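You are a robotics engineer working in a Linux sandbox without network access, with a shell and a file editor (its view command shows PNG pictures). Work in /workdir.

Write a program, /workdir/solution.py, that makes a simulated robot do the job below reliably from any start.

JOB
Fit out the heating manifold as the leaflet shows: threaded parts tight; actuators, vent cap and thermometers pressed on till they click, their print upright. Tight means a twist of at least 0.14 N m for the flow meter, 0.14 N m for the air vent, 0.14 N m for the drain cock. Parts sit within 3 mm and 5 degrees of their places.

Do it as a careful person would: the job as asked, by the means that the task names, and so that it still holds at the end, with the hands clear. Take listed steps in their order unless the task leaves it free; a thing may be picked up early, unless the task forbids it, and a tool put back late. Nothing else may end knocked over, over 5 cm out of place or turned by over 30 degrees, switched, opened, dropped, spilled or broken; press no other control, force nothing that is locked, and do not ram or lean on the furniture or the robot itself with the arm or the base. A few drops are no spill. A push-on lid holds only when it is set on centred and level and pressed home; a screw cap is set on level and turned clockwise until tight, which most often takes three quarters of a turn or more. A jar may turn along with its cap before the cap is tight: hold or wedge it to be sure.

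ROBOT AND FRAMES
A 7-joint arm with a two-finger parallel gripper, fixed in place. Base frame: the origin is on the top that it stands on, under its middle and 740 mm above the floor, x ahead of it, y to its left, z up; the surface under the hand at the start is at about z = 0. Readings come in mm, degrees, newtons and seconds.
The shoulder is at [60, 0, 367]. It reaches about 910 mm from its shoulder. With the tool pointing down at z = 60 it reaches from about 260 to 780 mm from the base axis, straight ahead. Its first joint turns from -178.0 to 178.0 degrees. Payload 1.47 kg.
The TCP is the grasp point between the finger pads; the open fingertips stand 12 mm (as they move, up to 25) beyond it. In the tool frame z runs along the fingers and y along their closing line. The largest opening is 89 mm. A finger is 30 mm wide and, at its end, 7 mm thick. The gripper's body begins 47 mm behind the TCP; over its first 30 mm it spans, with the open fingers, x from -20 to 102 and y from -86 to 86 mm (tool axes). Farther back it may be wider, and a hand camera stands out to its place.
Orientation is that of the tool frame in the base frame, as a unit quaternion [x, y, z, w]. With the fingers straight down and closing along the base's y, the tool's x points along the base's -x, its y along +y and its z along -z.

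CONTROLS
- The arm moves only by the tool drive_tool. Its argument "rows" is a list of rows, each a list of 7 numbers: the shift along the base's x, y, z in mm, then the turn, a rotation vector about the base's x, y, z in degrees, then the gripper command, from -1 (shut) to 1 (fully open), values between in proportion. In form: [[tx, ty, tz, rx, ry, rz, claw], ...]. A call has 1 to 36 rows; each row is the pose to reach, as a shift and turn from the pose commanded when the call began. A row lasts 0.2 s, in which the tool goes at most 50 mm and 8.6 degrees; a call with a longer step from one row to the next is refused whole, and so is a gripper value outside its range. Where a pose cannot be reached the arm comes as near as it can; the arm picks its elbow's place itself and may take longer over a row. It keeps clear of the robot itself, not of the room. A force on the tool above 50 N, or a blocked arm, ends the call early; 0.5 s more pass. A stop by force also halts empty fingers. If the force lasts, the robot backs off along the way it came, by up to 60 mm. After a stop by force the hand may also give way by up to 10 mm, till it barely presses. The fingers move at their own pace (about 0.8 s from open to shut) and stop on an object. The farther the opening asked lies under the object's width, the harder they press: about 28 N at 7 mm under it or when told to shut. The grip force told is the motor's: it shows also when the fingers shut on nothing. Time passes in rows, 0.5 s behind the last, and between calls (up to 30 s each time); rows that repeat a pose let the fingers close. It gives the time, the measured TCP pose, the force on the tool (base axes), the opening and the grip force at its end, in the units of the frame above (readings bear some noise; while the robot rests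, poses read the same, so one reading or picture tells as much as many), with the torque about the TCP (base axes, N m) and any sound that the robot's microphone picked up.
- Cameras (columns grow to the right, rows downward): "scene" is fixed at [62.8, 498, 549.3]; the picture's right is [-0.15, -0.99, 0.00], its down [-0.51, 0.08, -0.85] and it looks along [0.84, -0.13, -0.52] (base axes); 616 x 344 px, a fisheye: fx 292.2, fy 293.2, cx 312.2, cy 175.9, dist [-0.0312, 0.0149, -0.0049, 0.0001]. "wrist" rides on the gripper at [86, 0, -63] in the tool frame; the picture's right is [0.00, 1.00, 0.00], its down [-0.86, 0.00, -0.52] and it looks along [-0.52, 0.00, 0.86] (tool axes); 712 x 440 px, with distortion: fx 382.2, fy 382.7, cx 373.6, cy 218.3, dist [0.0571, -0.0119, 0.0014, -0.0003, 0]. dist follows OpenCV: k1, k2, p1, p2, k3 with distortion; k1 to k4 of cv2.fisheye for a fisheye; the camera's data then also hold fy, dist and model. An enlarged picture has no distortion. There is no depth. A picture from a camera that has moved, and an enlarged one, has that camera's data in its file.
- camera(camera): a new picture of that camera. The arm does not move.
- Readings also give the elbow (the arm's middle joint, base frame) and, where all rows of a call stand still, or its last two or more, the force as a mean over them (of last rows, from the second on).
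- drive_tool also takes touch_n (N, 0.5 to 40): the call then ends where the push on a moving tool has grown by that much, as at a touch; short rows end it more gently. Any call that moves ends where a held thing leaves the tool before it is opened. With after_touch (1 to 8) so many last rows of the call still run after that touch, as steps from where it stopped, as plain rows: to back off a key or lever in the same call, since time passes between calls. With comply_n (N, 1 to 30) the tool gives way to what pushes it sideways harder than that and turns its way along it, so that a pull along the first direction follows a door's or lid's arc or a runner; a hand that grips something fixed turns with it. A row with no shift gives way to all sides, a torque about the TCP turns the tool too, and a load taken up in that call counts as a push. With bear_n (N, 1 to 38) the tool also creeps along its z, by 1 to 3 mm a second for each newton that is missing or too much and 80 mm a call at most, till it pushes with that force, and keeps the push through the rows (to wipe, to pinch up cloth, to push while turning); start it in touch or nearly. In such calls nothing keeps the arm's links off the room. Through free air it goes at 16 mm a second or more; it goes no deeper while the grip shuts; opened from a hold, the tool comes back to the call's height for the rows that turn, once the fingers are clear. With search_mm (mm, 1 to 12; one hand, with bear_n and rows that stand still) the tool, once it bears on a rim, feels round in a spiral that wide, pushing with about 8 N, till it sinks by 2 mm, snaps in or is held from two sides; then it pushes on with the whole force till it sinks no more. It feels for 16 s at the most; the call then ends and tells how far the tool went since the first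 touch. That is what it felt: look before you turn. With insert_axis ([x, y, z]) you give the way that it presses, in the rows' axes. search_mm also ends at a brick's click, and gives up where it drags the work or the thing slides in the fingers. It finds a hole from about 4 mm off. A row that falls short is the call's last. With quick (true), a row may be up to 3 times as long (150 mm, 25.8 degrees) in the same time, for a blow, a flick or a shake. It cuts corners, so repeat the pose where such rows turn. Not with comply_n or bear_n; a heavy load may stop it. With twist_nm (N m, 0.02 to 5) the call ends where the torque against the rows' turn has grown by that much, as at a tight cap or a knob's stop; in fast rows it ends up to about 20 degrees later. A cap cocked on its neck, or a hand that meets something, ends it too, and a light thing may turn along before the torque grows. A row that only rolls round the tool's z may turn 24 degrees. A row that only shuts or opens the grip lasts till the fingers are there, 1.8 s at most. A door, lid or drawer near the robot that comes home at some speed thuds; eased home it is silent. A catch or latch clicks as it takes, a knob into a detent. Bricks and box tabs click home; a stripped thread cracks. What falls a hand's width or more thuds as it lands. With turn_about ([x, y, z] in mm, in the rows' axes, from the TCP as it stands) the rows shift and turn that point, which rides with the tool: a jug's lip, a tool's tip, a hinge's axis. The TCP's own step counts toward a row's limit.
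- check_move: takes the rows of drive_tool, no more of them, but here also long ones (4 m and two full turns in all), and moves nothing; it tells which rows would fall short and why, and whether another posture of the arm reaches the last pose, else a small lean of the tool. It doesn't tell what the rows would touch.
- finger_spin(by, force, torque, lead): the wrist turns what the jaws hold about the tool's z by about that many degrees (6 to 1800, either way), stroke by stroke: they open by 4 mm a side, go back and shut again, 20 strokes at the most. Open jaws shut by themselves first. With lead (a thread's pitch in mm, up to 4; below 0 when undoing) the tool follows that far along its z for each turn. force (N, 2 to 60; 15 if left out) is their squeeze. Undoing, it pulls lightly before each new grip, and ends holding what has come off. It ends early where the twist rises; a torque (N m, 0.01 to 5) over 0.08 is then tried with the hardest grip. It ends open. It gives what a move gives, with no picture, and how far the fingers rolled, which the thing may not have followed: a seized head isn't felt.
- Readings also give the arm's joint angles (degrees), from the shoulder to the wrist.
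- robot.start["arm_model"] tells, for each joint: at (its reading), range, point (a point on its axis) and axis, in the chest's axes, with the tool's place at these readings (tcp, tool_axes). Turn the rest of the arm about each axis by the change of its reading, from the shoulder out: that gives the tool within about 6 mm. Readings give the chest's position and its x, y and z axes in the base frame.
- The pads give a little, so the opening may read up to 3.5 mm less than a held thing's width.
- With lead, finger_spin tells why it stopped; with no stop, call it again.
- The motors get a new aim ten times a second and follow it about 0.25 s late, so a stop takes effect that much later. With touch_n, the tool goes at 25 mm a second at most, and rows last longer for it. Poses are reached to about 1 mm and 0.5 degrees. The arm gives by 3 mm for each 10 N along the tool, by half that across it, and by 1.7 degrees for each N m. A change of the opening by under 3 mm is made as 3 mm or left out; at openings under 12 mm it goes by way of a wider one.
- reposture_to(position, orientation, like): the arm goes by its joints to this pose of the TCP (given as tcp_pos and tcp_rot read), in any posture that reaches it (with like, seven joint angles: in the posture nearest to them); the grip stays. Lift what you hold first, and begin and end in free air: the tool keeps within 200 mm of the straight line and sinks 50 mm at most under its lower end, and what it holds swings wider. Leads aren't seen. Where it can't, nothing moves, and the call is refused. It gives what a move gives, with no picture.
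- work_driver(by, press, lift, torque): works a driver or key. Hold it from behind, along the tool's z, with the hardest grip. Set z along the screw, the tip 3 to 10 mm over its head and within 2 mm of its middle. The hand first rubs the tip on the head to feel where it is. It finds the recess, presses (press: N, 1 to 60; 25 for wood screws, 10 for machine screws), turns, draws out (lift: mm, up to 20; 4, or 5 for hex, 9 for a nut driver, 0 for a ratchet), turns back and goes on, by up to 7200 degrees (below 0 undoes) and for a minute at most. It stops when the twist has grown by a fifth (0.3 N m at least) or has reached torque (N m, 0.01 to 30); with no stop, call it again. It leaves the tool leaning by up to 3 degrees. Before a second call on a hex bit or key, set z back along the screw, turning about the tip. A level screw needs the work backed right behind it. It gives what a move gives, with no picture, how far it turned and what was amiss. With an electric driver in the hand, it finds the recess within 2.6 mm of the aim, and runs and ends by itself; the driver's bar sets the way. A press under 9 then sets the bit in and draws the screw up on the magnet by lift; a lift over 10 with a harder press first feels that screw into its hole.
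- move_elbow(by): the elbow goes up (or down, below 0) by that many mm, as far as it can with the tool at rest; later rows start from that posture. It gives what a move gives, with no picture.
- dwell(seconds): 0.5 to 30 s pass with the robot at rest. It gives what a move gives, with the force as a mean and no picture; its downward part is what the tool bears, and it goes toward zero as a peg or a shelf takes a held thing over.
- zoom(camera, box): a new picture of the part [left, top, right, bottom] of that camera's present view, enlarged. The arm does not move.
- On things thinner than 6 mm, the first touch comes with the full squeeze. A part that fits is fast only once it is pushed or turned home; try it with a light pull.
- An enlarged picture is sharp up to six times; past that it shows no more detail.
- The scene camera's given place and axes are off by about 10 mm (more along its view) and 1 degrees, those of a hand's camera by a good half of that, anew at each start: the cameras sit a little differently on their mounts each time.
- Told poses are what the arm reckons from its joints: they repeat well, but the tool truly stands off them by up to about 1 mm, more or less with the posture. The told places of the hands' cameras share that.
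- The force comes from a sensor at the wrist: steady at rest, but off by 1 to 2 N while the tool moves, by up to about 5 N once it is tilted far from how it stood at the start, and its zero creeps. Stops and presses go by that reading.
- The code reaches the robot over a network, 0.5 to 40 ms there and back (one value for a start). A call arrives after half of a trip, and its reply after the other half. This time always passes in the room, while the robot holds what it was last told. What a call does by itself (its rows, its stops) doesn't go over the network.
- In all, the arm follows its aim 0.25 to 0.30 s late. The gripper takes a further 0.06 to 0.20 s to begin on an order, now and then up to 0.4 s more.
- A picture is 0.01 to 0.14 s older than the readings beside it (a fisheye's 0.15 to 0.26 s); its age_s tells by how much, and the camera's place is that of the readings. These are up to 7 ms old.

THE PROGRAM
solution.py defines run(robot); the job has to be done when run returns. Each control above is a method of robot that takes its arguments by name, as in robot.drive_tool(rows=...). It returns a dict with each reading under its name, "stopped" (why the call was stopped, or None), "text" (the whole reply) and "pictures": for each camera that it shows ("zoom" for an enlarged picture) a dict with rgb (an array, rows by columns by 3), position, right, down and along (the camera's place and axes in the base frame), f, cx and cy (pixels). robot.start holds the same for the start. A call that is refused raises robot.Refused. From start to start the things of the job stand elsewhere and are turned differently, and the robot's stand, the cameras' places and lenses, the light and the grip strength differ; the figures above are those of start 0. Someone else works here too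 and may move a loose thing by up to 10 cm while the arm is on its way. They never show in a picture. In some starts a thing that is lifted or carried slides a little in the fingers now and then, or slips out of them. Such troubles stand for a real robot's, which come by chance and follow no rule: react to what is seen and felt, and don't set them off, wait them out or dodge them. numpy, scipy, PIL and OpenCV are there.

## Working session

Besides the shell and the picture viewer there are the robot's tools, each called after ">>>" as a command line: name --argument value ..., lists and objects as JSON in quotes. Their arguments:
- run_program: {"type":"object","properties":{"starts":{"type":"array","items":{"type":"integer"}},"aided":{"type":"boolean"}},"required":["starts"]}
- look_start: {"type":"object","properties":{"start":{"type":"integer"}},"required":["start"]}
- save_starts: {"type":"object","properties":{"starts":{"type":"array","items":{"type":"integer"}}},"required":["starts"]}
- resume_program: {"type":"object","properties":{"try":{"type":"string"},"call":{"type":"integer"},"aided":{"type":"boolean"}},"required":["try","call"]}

Start 0 reads:
clock: 0.0
tcp_pos: [423.9, 324.8, 325.2]
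tcp_rot: [0.0, 1.0, 0.0, 0.0]
wrist_force: [0.0, 0.0, 0.0]
torque: [0.0, 0.0, 0.0]
opening: 88.8
finger_force: 0.2
joint angles: [34.7, 3.6, 7.3, 113.0, -0.5, 63.4, -137.8]
elbow: [114.0, 46.0, 656.1]
chest position: [-0.0, 0.1, 366.9]
chest axes: [[1.0, 0.0, 0.0], [0.0, 1.0, 0.0], [0.0, 0.0, 1.0]]
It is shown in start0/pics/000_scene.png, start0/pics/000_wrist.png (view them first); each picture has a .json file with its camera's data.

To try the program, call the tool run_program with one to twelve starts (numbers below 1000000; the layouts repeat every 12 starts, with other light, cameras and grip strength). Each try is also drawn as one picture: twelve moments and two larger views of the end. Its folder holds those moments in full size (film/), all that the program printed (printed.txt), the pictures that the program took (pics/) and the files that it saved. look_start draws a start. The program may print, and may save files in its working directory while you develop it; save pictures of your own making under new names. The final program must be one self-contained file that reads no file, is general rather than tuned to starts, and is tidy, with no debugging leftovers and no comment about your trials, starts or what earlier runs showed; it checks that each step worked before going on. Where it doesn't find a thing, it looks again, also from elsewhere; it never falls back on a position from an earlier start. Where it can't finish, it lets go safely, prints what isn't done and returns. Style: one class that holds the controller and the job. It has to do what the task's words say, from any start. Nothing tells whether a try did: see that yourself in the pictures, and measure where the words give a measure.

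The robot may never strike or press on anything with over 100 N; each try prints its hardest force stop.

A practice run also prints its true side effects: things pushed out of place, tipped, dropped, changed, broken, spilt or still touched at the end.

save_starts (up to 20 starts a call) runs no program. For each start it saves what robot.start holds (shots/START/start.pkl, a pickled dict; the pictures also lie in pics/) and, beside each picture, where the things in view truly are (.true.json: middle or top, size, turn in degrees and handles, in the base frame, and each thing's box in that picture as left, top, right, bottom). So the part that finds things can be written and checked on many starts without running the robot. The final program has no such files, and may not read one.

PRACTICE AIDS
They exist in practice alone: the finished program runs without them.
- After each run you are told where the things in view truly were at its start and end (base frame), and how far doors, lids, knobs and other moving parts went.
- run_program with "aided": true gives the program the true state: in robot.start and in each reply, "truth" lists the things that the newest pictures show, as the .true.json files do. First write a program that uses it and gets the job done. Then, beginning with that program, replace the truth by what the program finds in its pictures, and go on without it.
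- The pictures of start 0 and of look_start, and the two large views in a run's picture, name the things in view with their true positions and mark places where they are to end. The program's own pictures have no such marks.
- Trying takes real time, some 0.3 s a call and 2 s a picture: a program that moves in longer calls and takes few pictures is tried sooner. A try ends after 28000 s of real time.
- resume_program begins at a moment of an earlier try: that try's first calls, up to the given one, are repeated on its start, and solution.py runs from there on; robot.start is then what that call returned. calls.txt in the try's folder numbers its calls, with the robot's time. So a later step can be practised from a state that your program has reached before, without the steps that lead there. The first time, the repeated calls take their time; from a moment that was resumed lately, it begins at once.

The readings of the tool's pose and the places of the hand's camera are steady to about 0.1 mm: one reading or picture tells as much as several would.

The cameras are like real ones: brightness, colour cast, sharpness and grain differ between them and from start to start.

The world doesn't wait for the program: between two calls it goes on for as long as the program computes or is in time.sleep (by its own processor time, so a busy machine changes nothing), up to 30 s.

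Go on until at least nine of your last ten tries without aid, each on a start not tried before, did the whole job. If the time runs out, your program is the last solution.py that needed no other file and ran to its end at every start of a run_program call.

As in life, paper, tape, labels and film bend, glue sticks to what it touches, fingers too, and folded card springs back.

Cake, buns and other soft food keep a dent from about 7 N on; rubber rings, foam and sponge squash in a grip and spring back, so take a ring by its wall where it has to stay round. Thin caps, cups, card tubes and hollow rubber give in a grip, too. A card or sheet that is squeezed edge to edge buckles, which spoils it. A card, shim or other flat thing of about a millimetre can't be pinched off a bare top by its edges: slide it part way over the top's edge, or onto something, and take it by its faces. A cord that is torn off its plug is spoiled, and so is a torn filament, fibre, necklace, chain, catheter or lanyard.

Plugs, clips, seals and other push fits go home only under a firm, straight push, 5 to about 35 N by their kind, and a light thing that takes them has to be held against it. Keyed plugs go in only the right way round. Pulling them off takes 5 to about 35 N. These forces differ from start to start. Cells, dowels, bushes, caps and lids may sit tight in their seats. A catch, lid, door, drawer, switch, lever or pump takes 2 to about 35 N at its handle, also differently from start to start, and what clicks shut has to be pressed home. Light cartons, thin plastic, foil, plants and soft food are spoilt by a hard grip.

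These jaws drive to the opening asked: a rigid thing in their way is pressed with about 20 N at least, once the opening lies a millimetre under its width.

```bash
cd /workdir; ls -laR . | head -50; cat start0/pics/*.json; nproc; free -g; python3 -c "import numpy, scipy, cv2, PIL; print(numpy.__version__, scipy.__version__, cv2.__version__, PIL.__version__)"
```

```text
.:
total 16
drwxr-xr-x  4 agent agent 4096 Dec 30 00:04 .
drwxr-xr-x 22 root  root  4096 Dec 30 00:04 ..
drwxr-xr-x  2 agent agent 4096 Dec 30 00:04 pics
drwxr-xr-x  3 agent agent 4096 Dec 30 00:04 start0

./pics:
total 8
drwxr-xr-x 2 agent agent 4096 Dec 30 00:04 .
drwxr-xr-x 4 agent agent 4096 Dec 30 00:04 ..

./start0:
total 12
drwxr-xr-x 3 agent agent 4096 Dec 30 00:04 .
drwxr-xr-x 4 agent agent 4096 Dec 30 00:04 ..
drwxr-xr-x 2 agent agent 4096 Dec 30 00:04 pics

./start0/pics:
total 812
drwxr-xr-x 2 agent agent   4096 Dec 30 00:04 .
drwxr-xr-x 3 agent agent   4096 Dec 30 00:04 ..
-rw-r--r-- 1 agent agent    272 Jan  1  1970 000_scene.json
-rw-r--r-- 1 agent agent 329450 Jan  1  1970 000_scene.png
-rw-r--r-- 1 agent agent    273 Jan  1  1970 000_wrist.json
-rw-r--r-- 1 agent agent 480977 Jan  1  1970 000_wrist.png
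{"position": [62.8, 498.0, 549.3], "right": [-0.1516, -0.9884, 0.0], "down": [-0.5133, 0.0788, -0.8546], "along": [0.8447, -0.1296, -0.5193], "f": 292.2, "cx": 312.2, "cy": 175.9, "fy": 293.2, "dist": [-0.0312, 0.0149, -0.0049, 0.0001], "model": "fisheye", "age_s": 0.226}{"position": [337.5, 326.0, 389.0], "right": [0.0018, 1.0, -0.0005], "down": [0.8557, -0.0013, 0.5175], "along": [0.5175, -0.0013, -0.8558], "f": 382.2, "cx": 373.6, "cy": 218.3, "fy": 382.7, "dist": [0.0571, -0.0119, 0.0014, -0.0003, 0], "model": "radial", "age_s": 0.028}2
               total        used        free      shared  buff/cache   available
Mem:               3           0           3           0           0           3
Swap:              0           0           0
2.3.5 1.16.1 4.12.0 12.3.0
```

View /workdir/start0/pics/000_scene.png

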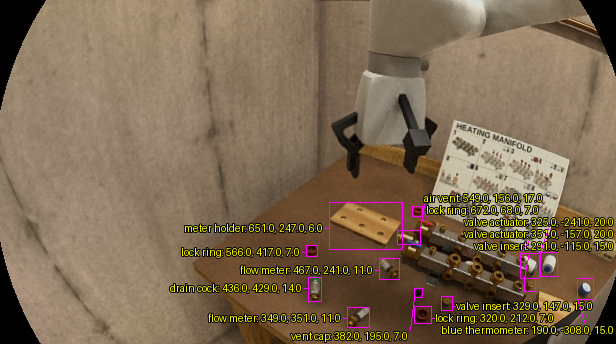

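View /workdir/start0/pics/000_wrist.png

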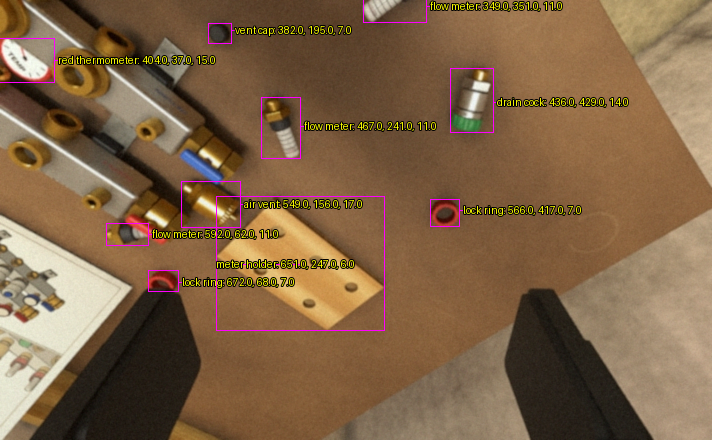

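>>> save_starts --starts '[0,1,2,3,4,5,6,7,8,9,10,11]'

```text
shots/0: start.pkl, pics/000_scene.true.json, pics/000_wrist.true.json
shots/1: start.pkl, pics/000_scene.true.json, pics/000_wrist.true.json
shots/2: start.pkl, pics/000_scene.true.json, pics/000_wrist.true.json
shots/3: start.pkl, pics/000_scene.true.json, pics/000_wrist.true.json
shots/4: start.pkl, pics/000_scene.true.json, pics/000_wrist.true.json
shots/5: start.pkl, pics/000_scene.true.json, pics/000_wrist.true.json
shots/6: start.pkl, pics/000_scene.true.json, pics/000_wrist.true.json
shots/7: start.pkl, pics/000_scene.true.json, pics/000_wrist.true.json
shots/8: start.pkl, pics/000_scene.true.json, pics/000_wrist.true.json
shots/9: start.pkl, pics/000_scene.true.json, pics/000_wrist.true.json
shots/10: start.pkl, pics/000_scene.true.json, pics/000_wrist.true.json
shots/11: start.pkl, pics/000_scene.true.json, pics/000_wrist.true.json
```

>>> look_start --start 1

```text
clock: 0.0
tcp_pos: [382.2, -371.9, 323.5]
tcp_rot: [0.0, 1.0, 0.0, 0.0]
wrist_force: [0.0, 0.0, 0.0]
torque: [0.0, 0.0, 0.0]
opening: 88.8
finger_force: 0.1
joint angles: [-48.9, 4.6, -0.2, 112.1, 0.0, 63.4, 130.9]
elbow: [109.9, -57.0, 655.0]
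chest position: [0.1, 0.0, 367.0]
chest axes: [[1.0, 0.0, 0.0], [0.0, 1.0, 0.0], [0.0, 0.0, 1.0]]
pictures: runs/002_start1/pics/000_scene.png, runs/002_start1/pics/000_wrist.png
```

```bash
cd /workdir; cat shots/0/pics/000_scene.true.json; echo; cat shots/0/pics/000_wrist.true.json; echo; python3 -c "
import pickle
d=pickle.load(open('shots/0/start.pkl','rb'))
for k,v in d.items():
    if k!='pictures': print(k, ':', v)
for c,p in d['pictures'].items():
    print(c, {k:(v if k!='rgb' else v.shape) for k,v in p.items()})
"; ls -R shots/0 runs
```

```text
{"time_s": 0.0, "things": [{"name": "lock ring", "centre": [566.0, 417.0, 7.0], "size": [29.0, 29.0, 14.0], "yaw": -12.0, "tilt": 0, "foot_top_z": [0.0, 14.0], "box": [306, 245, 317, 256]}, {"name": "valve insert", "centre": [329.0, 147.0, 15.0], "size": [22.0, 22.0, 29.0], "yaw": 22.0, "tilt": 0, "foot_top_z": [0.0, 29.0], "box": [441, 296, 452, 310]}, {"name": "lock ring", "centre": [320.0, 212.0, 7.0], "size": [29.0, 29.0, 14.0], "yaw": -158.0, "tilt": 0, "foot_top_z": [0.0, 14.0], "box": [414, 306, 431, 323]}, {"name": "valve insert", "centre": [291.0, -115.0, 15.0], "size": [22.0, 22.0, 29.0], "yaw": 86.0, "tilt": 0, "foot_top_z": [0.0, 29.0], "box": [524, 278, 535, 291]}, {"name": "lock ring", "centre": [672.0, 68.0, 7.0], "size": [29.0, 29.0, 14.0], "yaw": 129.0, "tilt": 0, "foot_top_z": [0.0, 14.0], "box": [412, 206, 422, 216]}, {"name": "flow meter", "centre": [467.0, 241.0, 11.0], "size": [24.0, 28.0, 61.0], "yaw": 13.0, "tilt": 96, "foot_top_z": [-5.0, 26.0], "box": [379, 258, 399, 279]}, {"name": "valve actuator", "centre": [351.0, -157.0, 20.0], "size": [40.0, 40.0, 53.0], "yaw": -147.0, "tilt": 90, "foot_top_z": [0.0, 40.0], "box": [520, 253, 539, 278]}, {"name": "flow meter", "centre": [349.0, 351.0, 11.0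], "size": [24.0, 28.0, 61.0], "yaw": -56.0, "tilt": 96, "foot_top_z": [-5.0, 26.0], "box": [347, 307, 369, 327]}, {"name": "flow meter", "centre": [592.0, 62.0, 11.0], "size": [24.0, 28.0, 61.0], "yaw": 97.0, "tilt": 96, "foot_top_z": [-5.0, 26.0]}, {"name": "valve actuator", "centre": [325.0, -241.0, 20.0], "size": [40.0, 40.0, 53.0], "yaw": -59.0, "tilt": 90, "foot_top_z": [0.0, 40.0], "box": [540, 252, 557, 276]}, {"name": "red thermometer", "centre": [404.0, 37.0, 15.0], "size": [39.0, 39.0, 29.0], "yaw": 21.0, "tilt": 0, "foot_top_z": [0.0, 29.0]}, {"name": "blue thermometer", "centre": [190.0, -308.0, 15.0], "size": [39.0, 39.0, 29.0], "yaw": -145.0, "tilt": 0, "foot_top_z": [0.0, 29.0], "box": [577, 278, 593, 299]}, {"name": "air vent", "centre": [549.0, 156.0, 17.0], "size": [35.0, 35.0, 63.0], "yaw": -50.0, "tilt": 88, "foot_top_z": [-5.0, 38.0], "box": [397, 230, 420, 244]}, {"name": "vent cap", "centre": [382.0, 195.0, 7.0], "size": [15.0, 15.0, 14.0], "yaw": -40.0, "tilt": 0, "foot_top_z": [0.0, 14.0], "box": [414, 288, 422, 297]}, {"name": "drain cock", "centre": [436.0, 429.0, 14.0], "size": [29.0, 29.0, 55.0], "yaw": 170.0, "tilt": 87, "foot_top_z": [-2.0, 30.0], "box": [308, 277, 321, 301]}, {"name": "meter holder", "centre": [651.0, 247.0, 6.0], "size": [180.0, 110.0, 12.0], "yaw": -135.0, "tilt": 0, "foot_top_z": [0.0, 12.0], "box": [329, 202, 402, 249]}]}
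{"time_s": 0.0, "things": [{"name": "lock ring", "centre": [566.0, 417.0, 7.0], "size": [29.0, 29.0, 14.0], "yaw": -12.0, "tilt": 0, "foot_top_z": [0.0, 14.0], "box": [430, 199, 459, 226]}, {"name": "valve insert", "centre": [329.0, 147.0, 15.0], "size": [22.0, 22.0, 29.0], "yaw": 22.0, "tilt": 0, "foot_top_z": [0.0, 29.0]}, {"name": "lock ring", "centre": [320.0, 212.0, 7.0], "size": [29.0, 29.0, 14.0], "yaw": -158.0, "tilt": 0, "foot_top_z": [0.0, 14.0]}, {"name": "valve insert", "centre": [291.0, -115.0, 15.0], "size": [22.0, 22.0, 29.0], "yaw": 86.0, "tilt": 0, "foot_top_z": [0.0, 29.0]}, {"name": "lock ring", "centre": [672.0, 68.0, 7.0], "size": [29.0, 29.0, 14.0], "yaw": 129.0, "tilt": 0, "foot_top_z": [0.0, 14.0], "box": [148, 270, 178, 291]}, {"name": "flow meter", "centre": [467.0, 241.0, 11.0], "size": [24.0, 28.0, 61.0], "yaw": 13.0, "tilt": 96, "foot_top_z": [-5.0, 26.0], "box": [261, 97, 300, 158]}, {"name": "valve actuator", "centre": [351.0, -157.0, 20.0], "size": [40.0, 40.0, 53.0], "yaw": -147.0, "tilt": 90, "foot_top_z": [0.0, 40.0]}, {"name": "flow meter", "centre": [349.0, 351.0, 11.0], "size": [24.0, 28.0, 61.0], "yaw": -56.0, "tilt": 96, "foot_top_z": [-5.0, 26.0], "box": [363, -10, 426, 22]}, {"name": "flow meter", "centre": [592.0, 62.0, 11.0], "size": [24.0, 28.0, 61.0], "yaw": 97.0, "tilt": 96, "foot_top_z": [-5.0, 26.0], "box": [106, 223, 148, 245]}, {"name": "valve actuator", "centre": [325.0, -241.0, 20.0], "size": [40.0, 40.0, 53.0], "yaw": -59.0, "tilt": 90, "foot_top_z": [0.0, 40.0]}, {"name": "red thermometer", "centre": [404.0, 37.0, 15.0], "size": [39.0, 39.0, 29.0], "yaw": 21.0, "tilt": 0, "foot_top_z": [0.0, 29.0], "box": [-1, 38, 54, 82]}, {"name": "blue thermometer", "centre": [190.0, -308.0, 15.0], "size": [39.0, 39.0, 29.0], "yaw":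 -145.0, "tilt": 0, "foot_top_z": [0.0, 29.0]}, {"name": "air vent", "centre": [549.0, 156.0, 17.0], "size": [35.0, 35.0, 63.0], "yaw": -50.0, "tilt": 88, "foot_top_z": [-5.0, 38.0], "box": [181, 181, 240, 227]}, {"name": "vent cap", "centre": [382.0, 195.0, 7.0], "size": [15.0, 15.0, 14.0], "yaw": -40.0, "tilt": 0, "foot_top_z": [0.0, 14.0], "box": [208, 23, 231, 43]}, {"name": "drain cock", "centre": [436.0, 429.0, 14.0], "size": [29.0, 29.0, 55.0], "yaw": 170.0, "tilt": 87, "foot_top_z": [-2.0, 30.0], "box": [450, 68, 493, 132]}, {"name": "meter holder", "centre": [651.0, 247.0, 6.0], "size": [180.0, 110.0, 12.0], "yaw": -135.0, "tilt": 0, "foot_top_z": [0.0, 12.0], "box": [216, 196, 384, 330]}]}
stopped : None
text : clock: 0.0
tcp_pos: [423.9, 324.8, 325.2]
tcp_rot: [0.0, 1.0, 0.0, 0.0]
wrist_force: [0.0, 0.0, 0.0]
torque: [0.0, 0.0, 0.0]
opening: 88.8
finger_force: 0.2
joint angles: [34.7, 3.6, 7.3, 113.0, -0.5, 63.4, -137.8]
elbow: [114.0, 46.0, 656.1]
chest position: [-0.0, 0.1, 366.9]
chest axes: [[1.0, 0.0, 0.0], [0.0, 1.0, 0.0], [0.0, 0.0, 1.0]]
clock : 0.0
tcp_pos : [423.9, 324.8, 325.2]
tcp_rot : [0.0, 1.0, 0.0, 0.0]
wrist_force : [0.0, 0.0, 0.0]
torque : [0.0, 0.0, 0.0]
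opening : 88.8
finger_force : 0.2
joint angles : [34.7, 3.6, 7.3, 113.0, -0.5, 63.4, -137.8]
elbow : [114.0, 46.0, 656.1]
chest position : [-0.0, 0.1, 366.9]
chest axes : [[1.0, 0.0, 0.0], [0.0, 1.0, 0.0], [0.0, 0.0, 1.0]]
arm_model : {'at': [34.66, 3.62, 7.26, 113.01, -0.51, 63.42, -137.84], 'range': [[-175.0, 175.0], [-116.0, 118.0], [-175.0, 175.0], [-3.0, 181.0], [-175.0, 175.0], [-95.0, 178.0], [-175.0, 175.0]], 'point': [[60.0, 0.0, 0.0], [60.0, 0.0, 0.0], [75.2, 10.5, 292.5], [114.2, 45.5, 289.2], [367.5, 273.8, 205.1], [367.5, 273.8, 205.1], [423.8, 324.7, 108.1]], 'axis': [[0.0, 0.0, 1.0], [-0.5687, 0.8225, 0.0], [0.0519, 0.0359, 0.998], [-0.6679, 0.7442, 0.008], [0.6631, 0.5998, -0.4478], [-0.6709, 0.7416, 0.0], [-0.0002, -0.0002, -1.0]], 'slides': [False, False, False, False, False, False, False], 'tcp': [423.8, 324.7, -41.7], 'tool_axes': [[-1.0, 0.0005, 0.0002], [0.0005, 1.0, -0.0002], [-0.0002, -0.0002, -1.0]]}
scene {'position': array([ 62.8, 498. , 549.3]), 'right': array([-0.1516, -0.9884,  0.    ]), 'down': array([-0.5133,  0.0788, -0.8546]), 'along': array([ 0.8447, -0.1296, -0.5193]), 'f': 292.2, 'cx': 312.2, 'cy': 175.9, 'fy': 293.2, 'dist': array([-0.0312,  0.0149, -0.0049,  0.0001]), 'model': 'fisheye', 'age_s': 0.226, 'rgb': (344, 616, 3)}
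wrist {'position': array([337.5, 326. , 389. ]), 'right': array([ 1.8e-03,  1.0e+00, -5.0e-04]), 'down': array([ 0.8557, -0.0013,  0.5175]), 'along': array([ 0.5175, -0.0013, -0.8558]), 'f': 382.2, 'cx': 373.6, 'cy': 218.3, 'fy': 382.7, 'dist': array([ 0.0571, -0.0119,  0.0014, -0.0003,  0.    ]), 'model': 'radial', 'age_s': 0.028, 'rgb': (440, 712, 3)}
runs:
002_start1

runs/002_start1:
pics

runs/002_start1/pics:
000_scene.json
000_scene.png
000_wrist.json
000_wrist.png

shots/0:
pics
start.pkl

shots/0/pics:
000_scene.json
000_scene.png
000_scene.true.json
000_wrist.json
000_wrist.png
000_wrist.true.json
```

View /workdir/runs/002_start1/pics/000_scene.png

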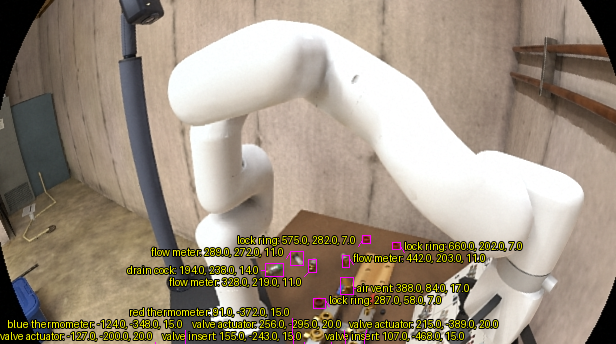

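View /workdir/runs/002_start1/pics/000_wrist.png

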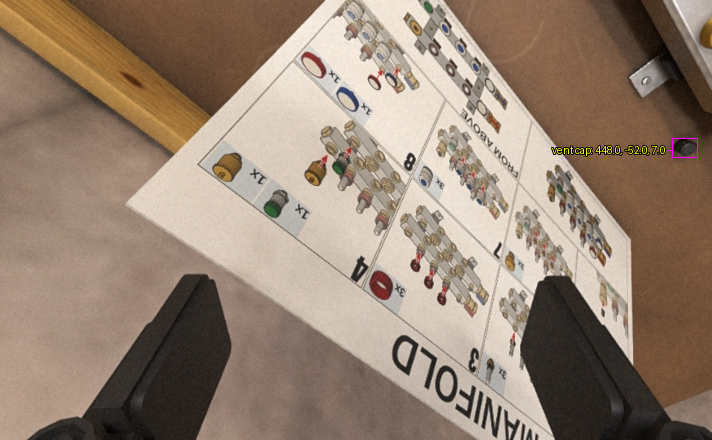

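```bash
cd /workdir; mkdir -p v; cat > mont.py <<'E'
import pickle, numpy as np, cv2
for g in range(3):
    rows=[]
    for s in range(g*4,g*4+4):
        d=pickle.load(open(f'shots/{s}/start.pkl','rb'))
        a=d['pictures']['scene']['rgb']; b=d['pictures']['wrist']['rgb']
        print(s,d['tcp_pos'],d['tcp_rot'],d['joint angles'],a.shape,b.shape, d['pictures']['scene']['position'], d['pictures']['scene']['along'],d['pictures']['wrist']['f'], d['chest position'])
        a=cv2.resize(a,(int(a.shape[1]*440/a.shape[0]),440))
        r=np.hstack([a,b])
        cv2.putText(r,str(s),(10,30),0,1,(255,255,0),2)
        rows.append(r)
    cv2.imwrite(f'v/m{g}.png',np.vstack(rows)[:,:,::-1])
E
python3 mont.py
python3 - <<'E'
import json
for s in range(12):
    T={}
    for c in ('scene','wrist'):
        for t in json.load(open(f'/workdir/shots/{s}/pics/000_{c}.true.json'))['things']:
            T[(t['name'],tuple(t['centre']))]=t
    print('---',s,len(T))
    for k in sorted(T):
        t=T[k]; print('  ',t['name'],t['centre'],t['yaw'],t['tilt'], {a:b for a,b in t.items() if a not in('name','centre','size','yaw','tilt','foot_top_z','box')} or '')
E
```

```text
0 [423.9, 324.8, 325.2] [0.0, 1.0, 0.0, 0.0] [34.7, 3.6, 7.3, 113.0, -0.5, 63.4, -137.8] (344, 616, 3) (440, 712, 3) [ 62.8 498.  549.3] [ 0.8447 -0.1296 -0.5193] 382.2 [-0.0, 0.1, 366.9]
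1 [382.2, -371.9, 323.5] [0.0, 1.0, 0.0, 0.0] [-48.9, 4.6, -0.2, 112.1, 0.0, 63.4, 130.9] (344, 616, 3) (440, 712, 3) [  54.7 -487.3  710.4] [ 0.3135  0.84   -0.4429] 382.2 [0.1, 0.0, 367.0]
2 [409.5, 215.9, 324.1] [0.0, 1.0, 0.0, 0.0] [55.1, -11.8, -22.2, 129.1, -5.0, 62.0, -144.2] (344, 616, 3) (440, 712, 3) [217.9 649.8 705.1] [-0.1419 -0.0148 -0.9898] 382.2 [0.1, -0.1, 367.1]
3 [335.4, 144.9, 325.6] [-0.001, 1.0, -0.001, 0.0] [58.1, -35.2, -26.1, 145.5, -16.0, 67.8, -137.6] (344, 616, 3) (440, 712, 3) [394.5 493.2 544.9] [-0.362  -0.451  -0.8158] 382.2 [0.0, -0.2, 367.2]
4 [363.3, 146.8, 347.6] [-0.001, 1.0, 0.0, 0.001] [63.3, -32.2, -31.7, 138.5, -17.3, 70.4, -138.3] (344, 616, 3) (440, 712, 3) [ 62.7 495.4 710.4] [ 0.842 -0.302 -0.447] 382.2 [0.1, 0.1, 367.1]
5 [424.6, -184.1, 306.4] [0.0, 1.0, 0.0, 0.0] [-42.9, -10.7, 15.4, 131.5, 3.3, 58.8, 150.5] (344, 616, 3) (440, 712, 3) [  54.8 -486.6  552.3] [ 0.3232  0.8922 -0.3156] 382.2 [0.2, -0.0, 367.1]
6 [315.9, 351.2, 302.3] [-0.001, 1.0, -0.001, 0.0] [47.4, -5.0, 6.4, 126.7, 0.6, 58.4, -126.7] (344, 616, 3) (440, 712, 3) [ 406.6 -642.1  706.1] [ 0.4419  0.5206 -0.7305] 382.2 [-0.1, -0.1, 367.1]
7 [234.5, 460.9, 314.5] [0.0, 1.0, 0.0, 0.0] [63.6, 5.1, 5.8, 113.1, -0.6, 61.9, -110.4] (344, 616, 3) (440, 712, 3) [ 394.4 -486.1  715. ] [-0.3692  0.9188 -0.1395] 382.2 [0.1, 0.0, 366.9]
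8 [291.4, 399.0, 293.8] [0.0, 1.0, 0.001, 0.0] [54.0, 0.4, 5.8, 122.2, 0.1, 57.3, -120.2] (344, 616, 3) (440, 712, 3) [ 49.6 489.3 546.5] [-0.0277 -0.7082 -0.7055] 382.2 [0.0, -0.1, 367.1]
9 [79.6, 402.7, 313.3] [-0.001, 1.0, -0.001, 0.0] [80.7, -11.7, 6.2, 131.7, 1.4, 60.0, -94.1] (344, 616, 3) (440, 712, 3) [ 390.9 -639.8  710.6] [-0.5989  0.6734 -0.4335] 382.2 [0.0, -0.1, 367.0]
10 [454.4, -89.1, 300.1] [-0.001, 1.0, 0.0, 0.0] [-100.1, -51.2, 70.9, 129.1, 48.7, 78.7, 128.2] (344, 616, 3) (440, 712, 3) [393.1 647.1 544.1] [-0.4579 -0.1936 -0.8677] 382.2 [0.1, -0.0, 367.1]
11 [422.8, 82.0, 307.4] [0.0, 1.0, 0.0, 0.0] [86.0, -43.0, -62.0, 135.5, -39.1, 72.8, -134.4] (344, 616, 3) (440, 712, 3) [226.6 497.6 703.7] [ 0.4365 -0.1609 -0.8852] 382.2 [-0.0, -0.1, 367.0]
--- 0 16
   air vent [549.0, 156.0, 17.0] -50.0 88 
   blue thermometer [190.0, -308.0, 15.0] -145.0 0 
   drain cock [436.0, 429.0, 14.0] 170.0 87 
   flow meter [349.0, 351.0, 11.0] -56.0 96 
   flow meter [467.0, 241.0, 11.0] 13.0 96 
   flow meter [592.0, 62.0, 11.0] 97.0 96 
   lock ring [320.0, 212.0, 7.0] -158.0 0 
   lock ring [566.0, 417.0, 7.0] -12.0 0 
   lock ring [672.0, 68.0, 7.0] 129.0 0 
   meter holder [651.0, 247.0, 6.0] -135.0 0 
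   red thermometer [404.0, 37.0, 15.0] 21.0 0 
   valve actuator [325.0, -241.0, 20.0] -59.0 90 
   valve actuator [351.0, -157.0, 20.0] -147.0 90 
   valve insert [291.0, -115.0, 15.0] 86.0 0 
   valve insert [329.0, 147.0, 15.0] 22.0 0 
   vent cap [382.0, 195.0, 7.0] -40.0 0 
--- 1 16
   air vent [388.0, 84.0, 17.0] 152.0 88 
   blue thermometer [-124.0, -348.0, 15.0] -172.0 0 
   drain cock [194.0, 238.0, 14.0] -169.0 87 
   flow meter [289.0, 272.0, 11.0] -77.0 96 
   flow meter [328.0, 219.0, 11.0] 60.0 96 
   flow meter [442.0, 203.0, 11.0] 75.0 96 
   lock ring [287.0, 58.0, 7.0] -70.0 0 
   lock ring [575.0, 282.0, 7.0] -37.0 0 
   lock ring [660.0, 202.0, 7.0] -86.0 0 
   red thermometer [91.0, -372.0, 15.0] -91.0 0 
   valve actuator [-127.0, -200.0, 20.0] 145.0 90 
   valve actuator [215.0, -389.0, 20.0] -78.0 90 
   valve actuator [256.0, -295.0, 20.0] -148.0 90 
   valve insert [107.0, -468.0, 15.0] 148.0 0 
   valve insert [155.0, -243.0, 15.0] -32.0 0 
   vent cap [448.0, -52.0, 7.0] -167.0 0 
--- 2 16
   air vent [289.0, 718.0, 17.0] 61.0 88 
   blue thermometer [228.0, -250.0, 15.0] 27.0 0 
   drain cock [410.0, 384.0, 14.0] -97.0 87 
   flow meter [57.0, 258.0, 11.0] 82.0 96 
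   flow meter [69.0, 447.0, 11.0] -31.0 96 
   flow meter [106.0, 359.0, 11.0] -78.0 96 
   leaflet [561.0, 202.0, 133.0] -88.0 0 
   lock ring [33.0, 383.0, 7.0] 162.0 0 
   lock ring [103.0, 636.0, 7.0] 112.0 0 
   lock ring [401.0, 488.0, 7.0] 137.0 0 
   red thermometer [368.0, 171.0, 15.0] -73.0 0 
   valve actuator [332.0, -150.0, 27.0] -114.0 0 
   valve actuator [336.0, 22.0, 20.0] -51.0 90 
   valve actuator [411.0, -106.0, 20.0] -57.0 90 
   valve insert [415.0, 118.0, 15.0] -84.0 0 
   valve insert [453.0, -194.0, 15.0] 26.0 0 
--- 3 16
   air vent [2.0, 261.0, 17.0] 90.0 88 
   blue thermometer [393.0, -357.0, 15.0] -64.0 0 
   drain cock [115.0, 491.0, 14.0] -109.0 87 
   flow meter [135.0, 606.0, 11.0] 60.0 96 
   flow meter [261.0, 268.0, 11.0] -116.0 96 
   flow meter [414.0, 395.0, 11.0] 34.0 96 
   leaflet [574.0, 145.0, 133.0] -90.0 0 
   lock ring [78.0, 417.0, 7.0] 103.0 0 
   lock ring [259.0, 598.0, 7.0] 72.0 0 
   lock ring [438.0, 234.0, 7.0] 108.0 0 
   valve actuator [356.0, -145.0, 20.0] -174.0 90 
   valve actuator [389.0, 104.0, 20.0] -155.0 90 
   valve actuator [417.0, -235.0, 20.0] -118.0 90 
   valve insert [421.0, -19.0, 15.0] -127.0 0 
   valve insert [501.0, -218.0, 15.0] 25.0 0 
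   vent cap [490.0, 405.0, 7.0] -157.0 0 
--- 4 16
   air vent [123.0, 369.0, 17.0] 121.0 88 
   blue thermometer [335.0, -6.0, 15.0] 6.0 0 
   drain cock [385.0, 218.0, 14.0] -69.0 87 
   flow meter [161.0, 618.0, 11.0] -92.0 96 
   flow meter [383.0, 390.0, 11.0] 125.0 96 
   lock ring [161.0, 531.0, 7.0] -127.0 0 
   lock ring [285.0, 392.0, 7.0] -3.0 0 
   lock ring [374.0, 563.0, 7.0] 87.0 0 
   red thermometer [376.0, 118.0, 15.0] -105.0 0 
   valve actuator [141.0, -255.0, 20.0] -123.0 90 
   valve actuator [348.0, -211.0, 27.0] -95.0 0 
   valve actuator [448.0, -125.0, 20.0] 14.0 90 
   valve insert [215.0, -259.0, 15.0] -55.0 0 
   valve insert [408.0, -6.0, 15.0] -171.0 0 
   valve insert [517.0, -204.0, 15.0] 146.0 0 
   vent cap [419.0, 668.0, 7.0] -50.0 0 
--- 5 16
   air vent [483.0, 111.0, 17.0] 125.0 88 
   blue thermometer [172.0, -314.0, 15.0] -55.0 0 
   drain cock [432.0, 421.0, 14.0] -76.0 87 
   flow meter [501.0, 270.0, 11.0] 47.0 96 
   flow meter [591.0, 319.0, 11.0] 139.0 96 
   flow meter [613.0, 487.0, 11.0] 139.0 96 
   leaflet [559.0, -221.0, 133.0] -137.0 0 
   lock ring [269.0, 282.0, 7.0] -160.0 0 
   lock ring [747.0, 136.0, 7.0] 47.0 0 
   red thermometer [37.0, -252.0, 15.0] 98.0 0 
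   valve actuator [150.0, -428.0, 20.0] -144.0 90 
   valve actuator [227.0, -242.0, 20.0] 48.0 90 
   valve actuator [312.0, -179.0, 20.0] -21.0 90 
   valve insert [286.0, -354.0, 15.0] 116.0 0 
   valve insert [323.0, -263.0, 15.0] -137.0 0 
   valve insert [472.0, -24.0, 15.0] 9.0 0 
--- 6 16
   air vent [30.0, 329.0, 17.0] 162.0 88 
   blue thermometer [28.0, -193.0, 15.0] 124.0 0 
   drain cock [148.0, 358.0, 14.0] 85.0 87 
   flow meter [124.0, 239.0, 11.0] 104.0 96 
   flow meter [283.0, 622.0, 11.0] 102.0 96 
   flow meter [372.0, 331.0, 11.0] 90.0 96 
   lock ring [29.0, 527.0, 7.0] 146.0 0 
   lock ring [171.0, 453.0, 7.0] -33.0 0 
   lock ring [344.0, 620.0, 7.0] 128.0 0 
   red thermometer [333.0, -103.0, 15.0] 107.0 0 
   valve actuator [121.0, -332.0, 20.0] 94.0 90 
   valve actuator [327.0, -246.0, 20.0] 0.0 90 
   valve actuator [388.0, 194.0, 20.0] -142.0 90 
   valve insert [399.0, -68.0, 15.0] -40.0 0 
   valve insert [405.0, 112.0, 15.0] -107.0 0 
   valve insert [414.0, 54.0, 15.0] 57.0 0 
--- 7 16
   air vent [266.0, 316.0, 17.0] -128.0 88 
   blue thermometer [407.0, -184.0, 15.0] -86.0 0 
   drain cock [163.0, 480.0, 14.0] 148.0 87 
   flow meter [4.0, 337.0, 11.0] 66.0 96 
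   flow meter [428.0, 336.0, 11.0] -100.0 96 
   flow meter [453.0, 441.0, 11.0] -164.0 96 
   lock ring [349.0, 271.0, 7.0] -166.0 0 
   lock ring [481.0, 516.0, 7.0] 6.0 0 
   meter holder [286.0, 435.0, 6.0] -90.0 0 
   red thermometer [383.0, -282.0, 15.0] -144.0 0 
   valve actuator [385.0, -52.0, 20.0] 57.0 90 
   valve actuator [403.0, 129.0, 20.0] -126.0 90 
   valve insert [250.0, -324.0, 15.0] 31.0 0 
   valve insert [384.0, -117.0, 15.0] 134.0 0 
   valve insert [533.0, -203.0, 15.0] 35.0 0 
   vent cap [157.0, 571.0, 7.0] -9.0 0 
--- 8 16
   air vent [66.0, 580.0, 17.0] -92.0 88 
   blue thermometer [280.0, -252.0, 15.0] 19.0 0 
   drain cock [-33.0, 412.0, 14.0] 9.0 87 
   flow meter [126.0, 330.0, 11.0] -91.0 96 
   flow meter [340.0, 438.0, 11.0] -101.0 96 
   flow meter [358.0, 215.0, 11.0] 134.0 96 
   lock ring [130.0, 544.0, 7.0] 24.0 0 
   lock ring [180.0, 673.0, 7.0] 56.0 0 
   lock ring [340.0, 311.0, 7.0] -101.0 0 
   red thermometer [325.0, 120.0, 15.0] -154.0 0 
   valve actuator [282.0, -94.0, 20.0] -82.0 90 
   valve actuator [350.0, -60.0, 20.0] 45.0 90 
   valve actuator [375.0, -230.0, 20.0] 93.0 90 
   valve insert [219.0, 133.0, 15.0] 157.0 0 
   valve insert [411.0, -145.0, 15.0] -16.0 0 
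   vent cap [68.0, 270.0, 7.0] -161.0 0 
--- 9 16
   air vent [422.0, 466.0, 17.0] 94.0 88 
   blue thermometer [318.0, -119.0, 15.0] -37.0 0 
   drain cock [38.0, 544.0, 14.0] 131.0 87 
   flow meter [8.0, 407.0, 11.0] 7.0 96 
   flow meter [173.0, 671.0, 11.0] 23.0 96 
   flow meter [407.0, 375.0, 11.0] 88.0 96 
   lock ring [12.0, 463.0, 7.0] 40.0 0 
   lock ring [283.0, 683.0, 7.0] 89.0 0 
   red thermometer [334.0, -14.0, 15.0] 149.0 0 
   valve actuator [212.0, -268.0, 20.0] -146.0 90 
   valve actuator [307.0, -242.0, 20.0] 120.0 90 
   valve actuator [395.0, -135.0, 20.0] -168.0 90 
   valve insert [14.0, -155.0, 15.0] -60.0 0 
   valve insert [349.0, 237.0, 15.0] -59.0 0 
   valve insert [412.0, -74.0, 15.0] 61.0 0 
   vent cap [283.0, 727.0, 7.0] -33.0 0 
--- 10 16
   air vent [450.0, 390.0, 17.0] 3.0 88 
   blue thermometer [322.0, -303.0, 15.0] 8.0 0 
   drain cock [187.0, 461.0, 14.0] -39.0 87 
   flow meter [192.0, 569.0, 11.0] -119.0 96 
   flow meter [347.0, 602.0, 11.0] -115.0 96 
   flow meter [377.0, 134.0, 11.0] -22.0 96 
   leaflet [542.0, 90.0, 133.0] -89.0 0 
   lock ring [35.0, 416.0, 7.0] 116.0 0 
   lock ring [125.0, 395.0, 7.0] 132.0 0 
   lock ring [268.0, 257.0, 7.0] 64.0 0 
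   red thermometer [405.0, -177.0, 15.0] -82.0 0 
   valve actuator [333.0, -186.0, 20.0] 45.0 90 
   valve actuator [359.0, -79.0, 20.0] 57.0 90 
   valve actuator [498.0, -189.0, 20.0] -53.0 90 
   valve insert [113.0, -314.0, 15.0] -160.0 0 
   valve insert [387.0, -299.0, 15.0] 157.0 0 
--- 11 16
   air vent [420.0, 473.0, 17.0] 1.0 88 
   blue thermometer [357.0, 20.0, 15.0] -147.0 0 
   flow meter [31.0, 377.0, 11.0] 8.0 96 
   flow meter [96.0, 678.0, 11.0] -42.0 96 
   flow meter [416.0, 366.0, 11.0] 3.0 96 
   lock ring [132.0, 430.0, 7.0] 149.0 0 
   lock ring [177.0, 496.0, 7.0] 39.0 0 
   lock ring [231.0, 699.0, 7.0] -74.0 0 
   red thermometer [109.0, -228.0, 15.0] -154.0 0 
   valve actuator [278.0, -263.0, 20.0] 116.0 90 
   valve actuator [348.0, -137.0, 20.0] -63.0 90 
   valve actuator [499.0, -115.0, 20.0] 79.0 90 
   valve insert [178.0, -273.0, 15.0] -117.0 0 
   valve insert [280.0, 31.0, 15.0] 87.0 0 
   valve insert [349.0, 241.0, 15.0] 70.0 0 
   vent cap [59.0, 514.0, 7.0] -28.0 0 
```

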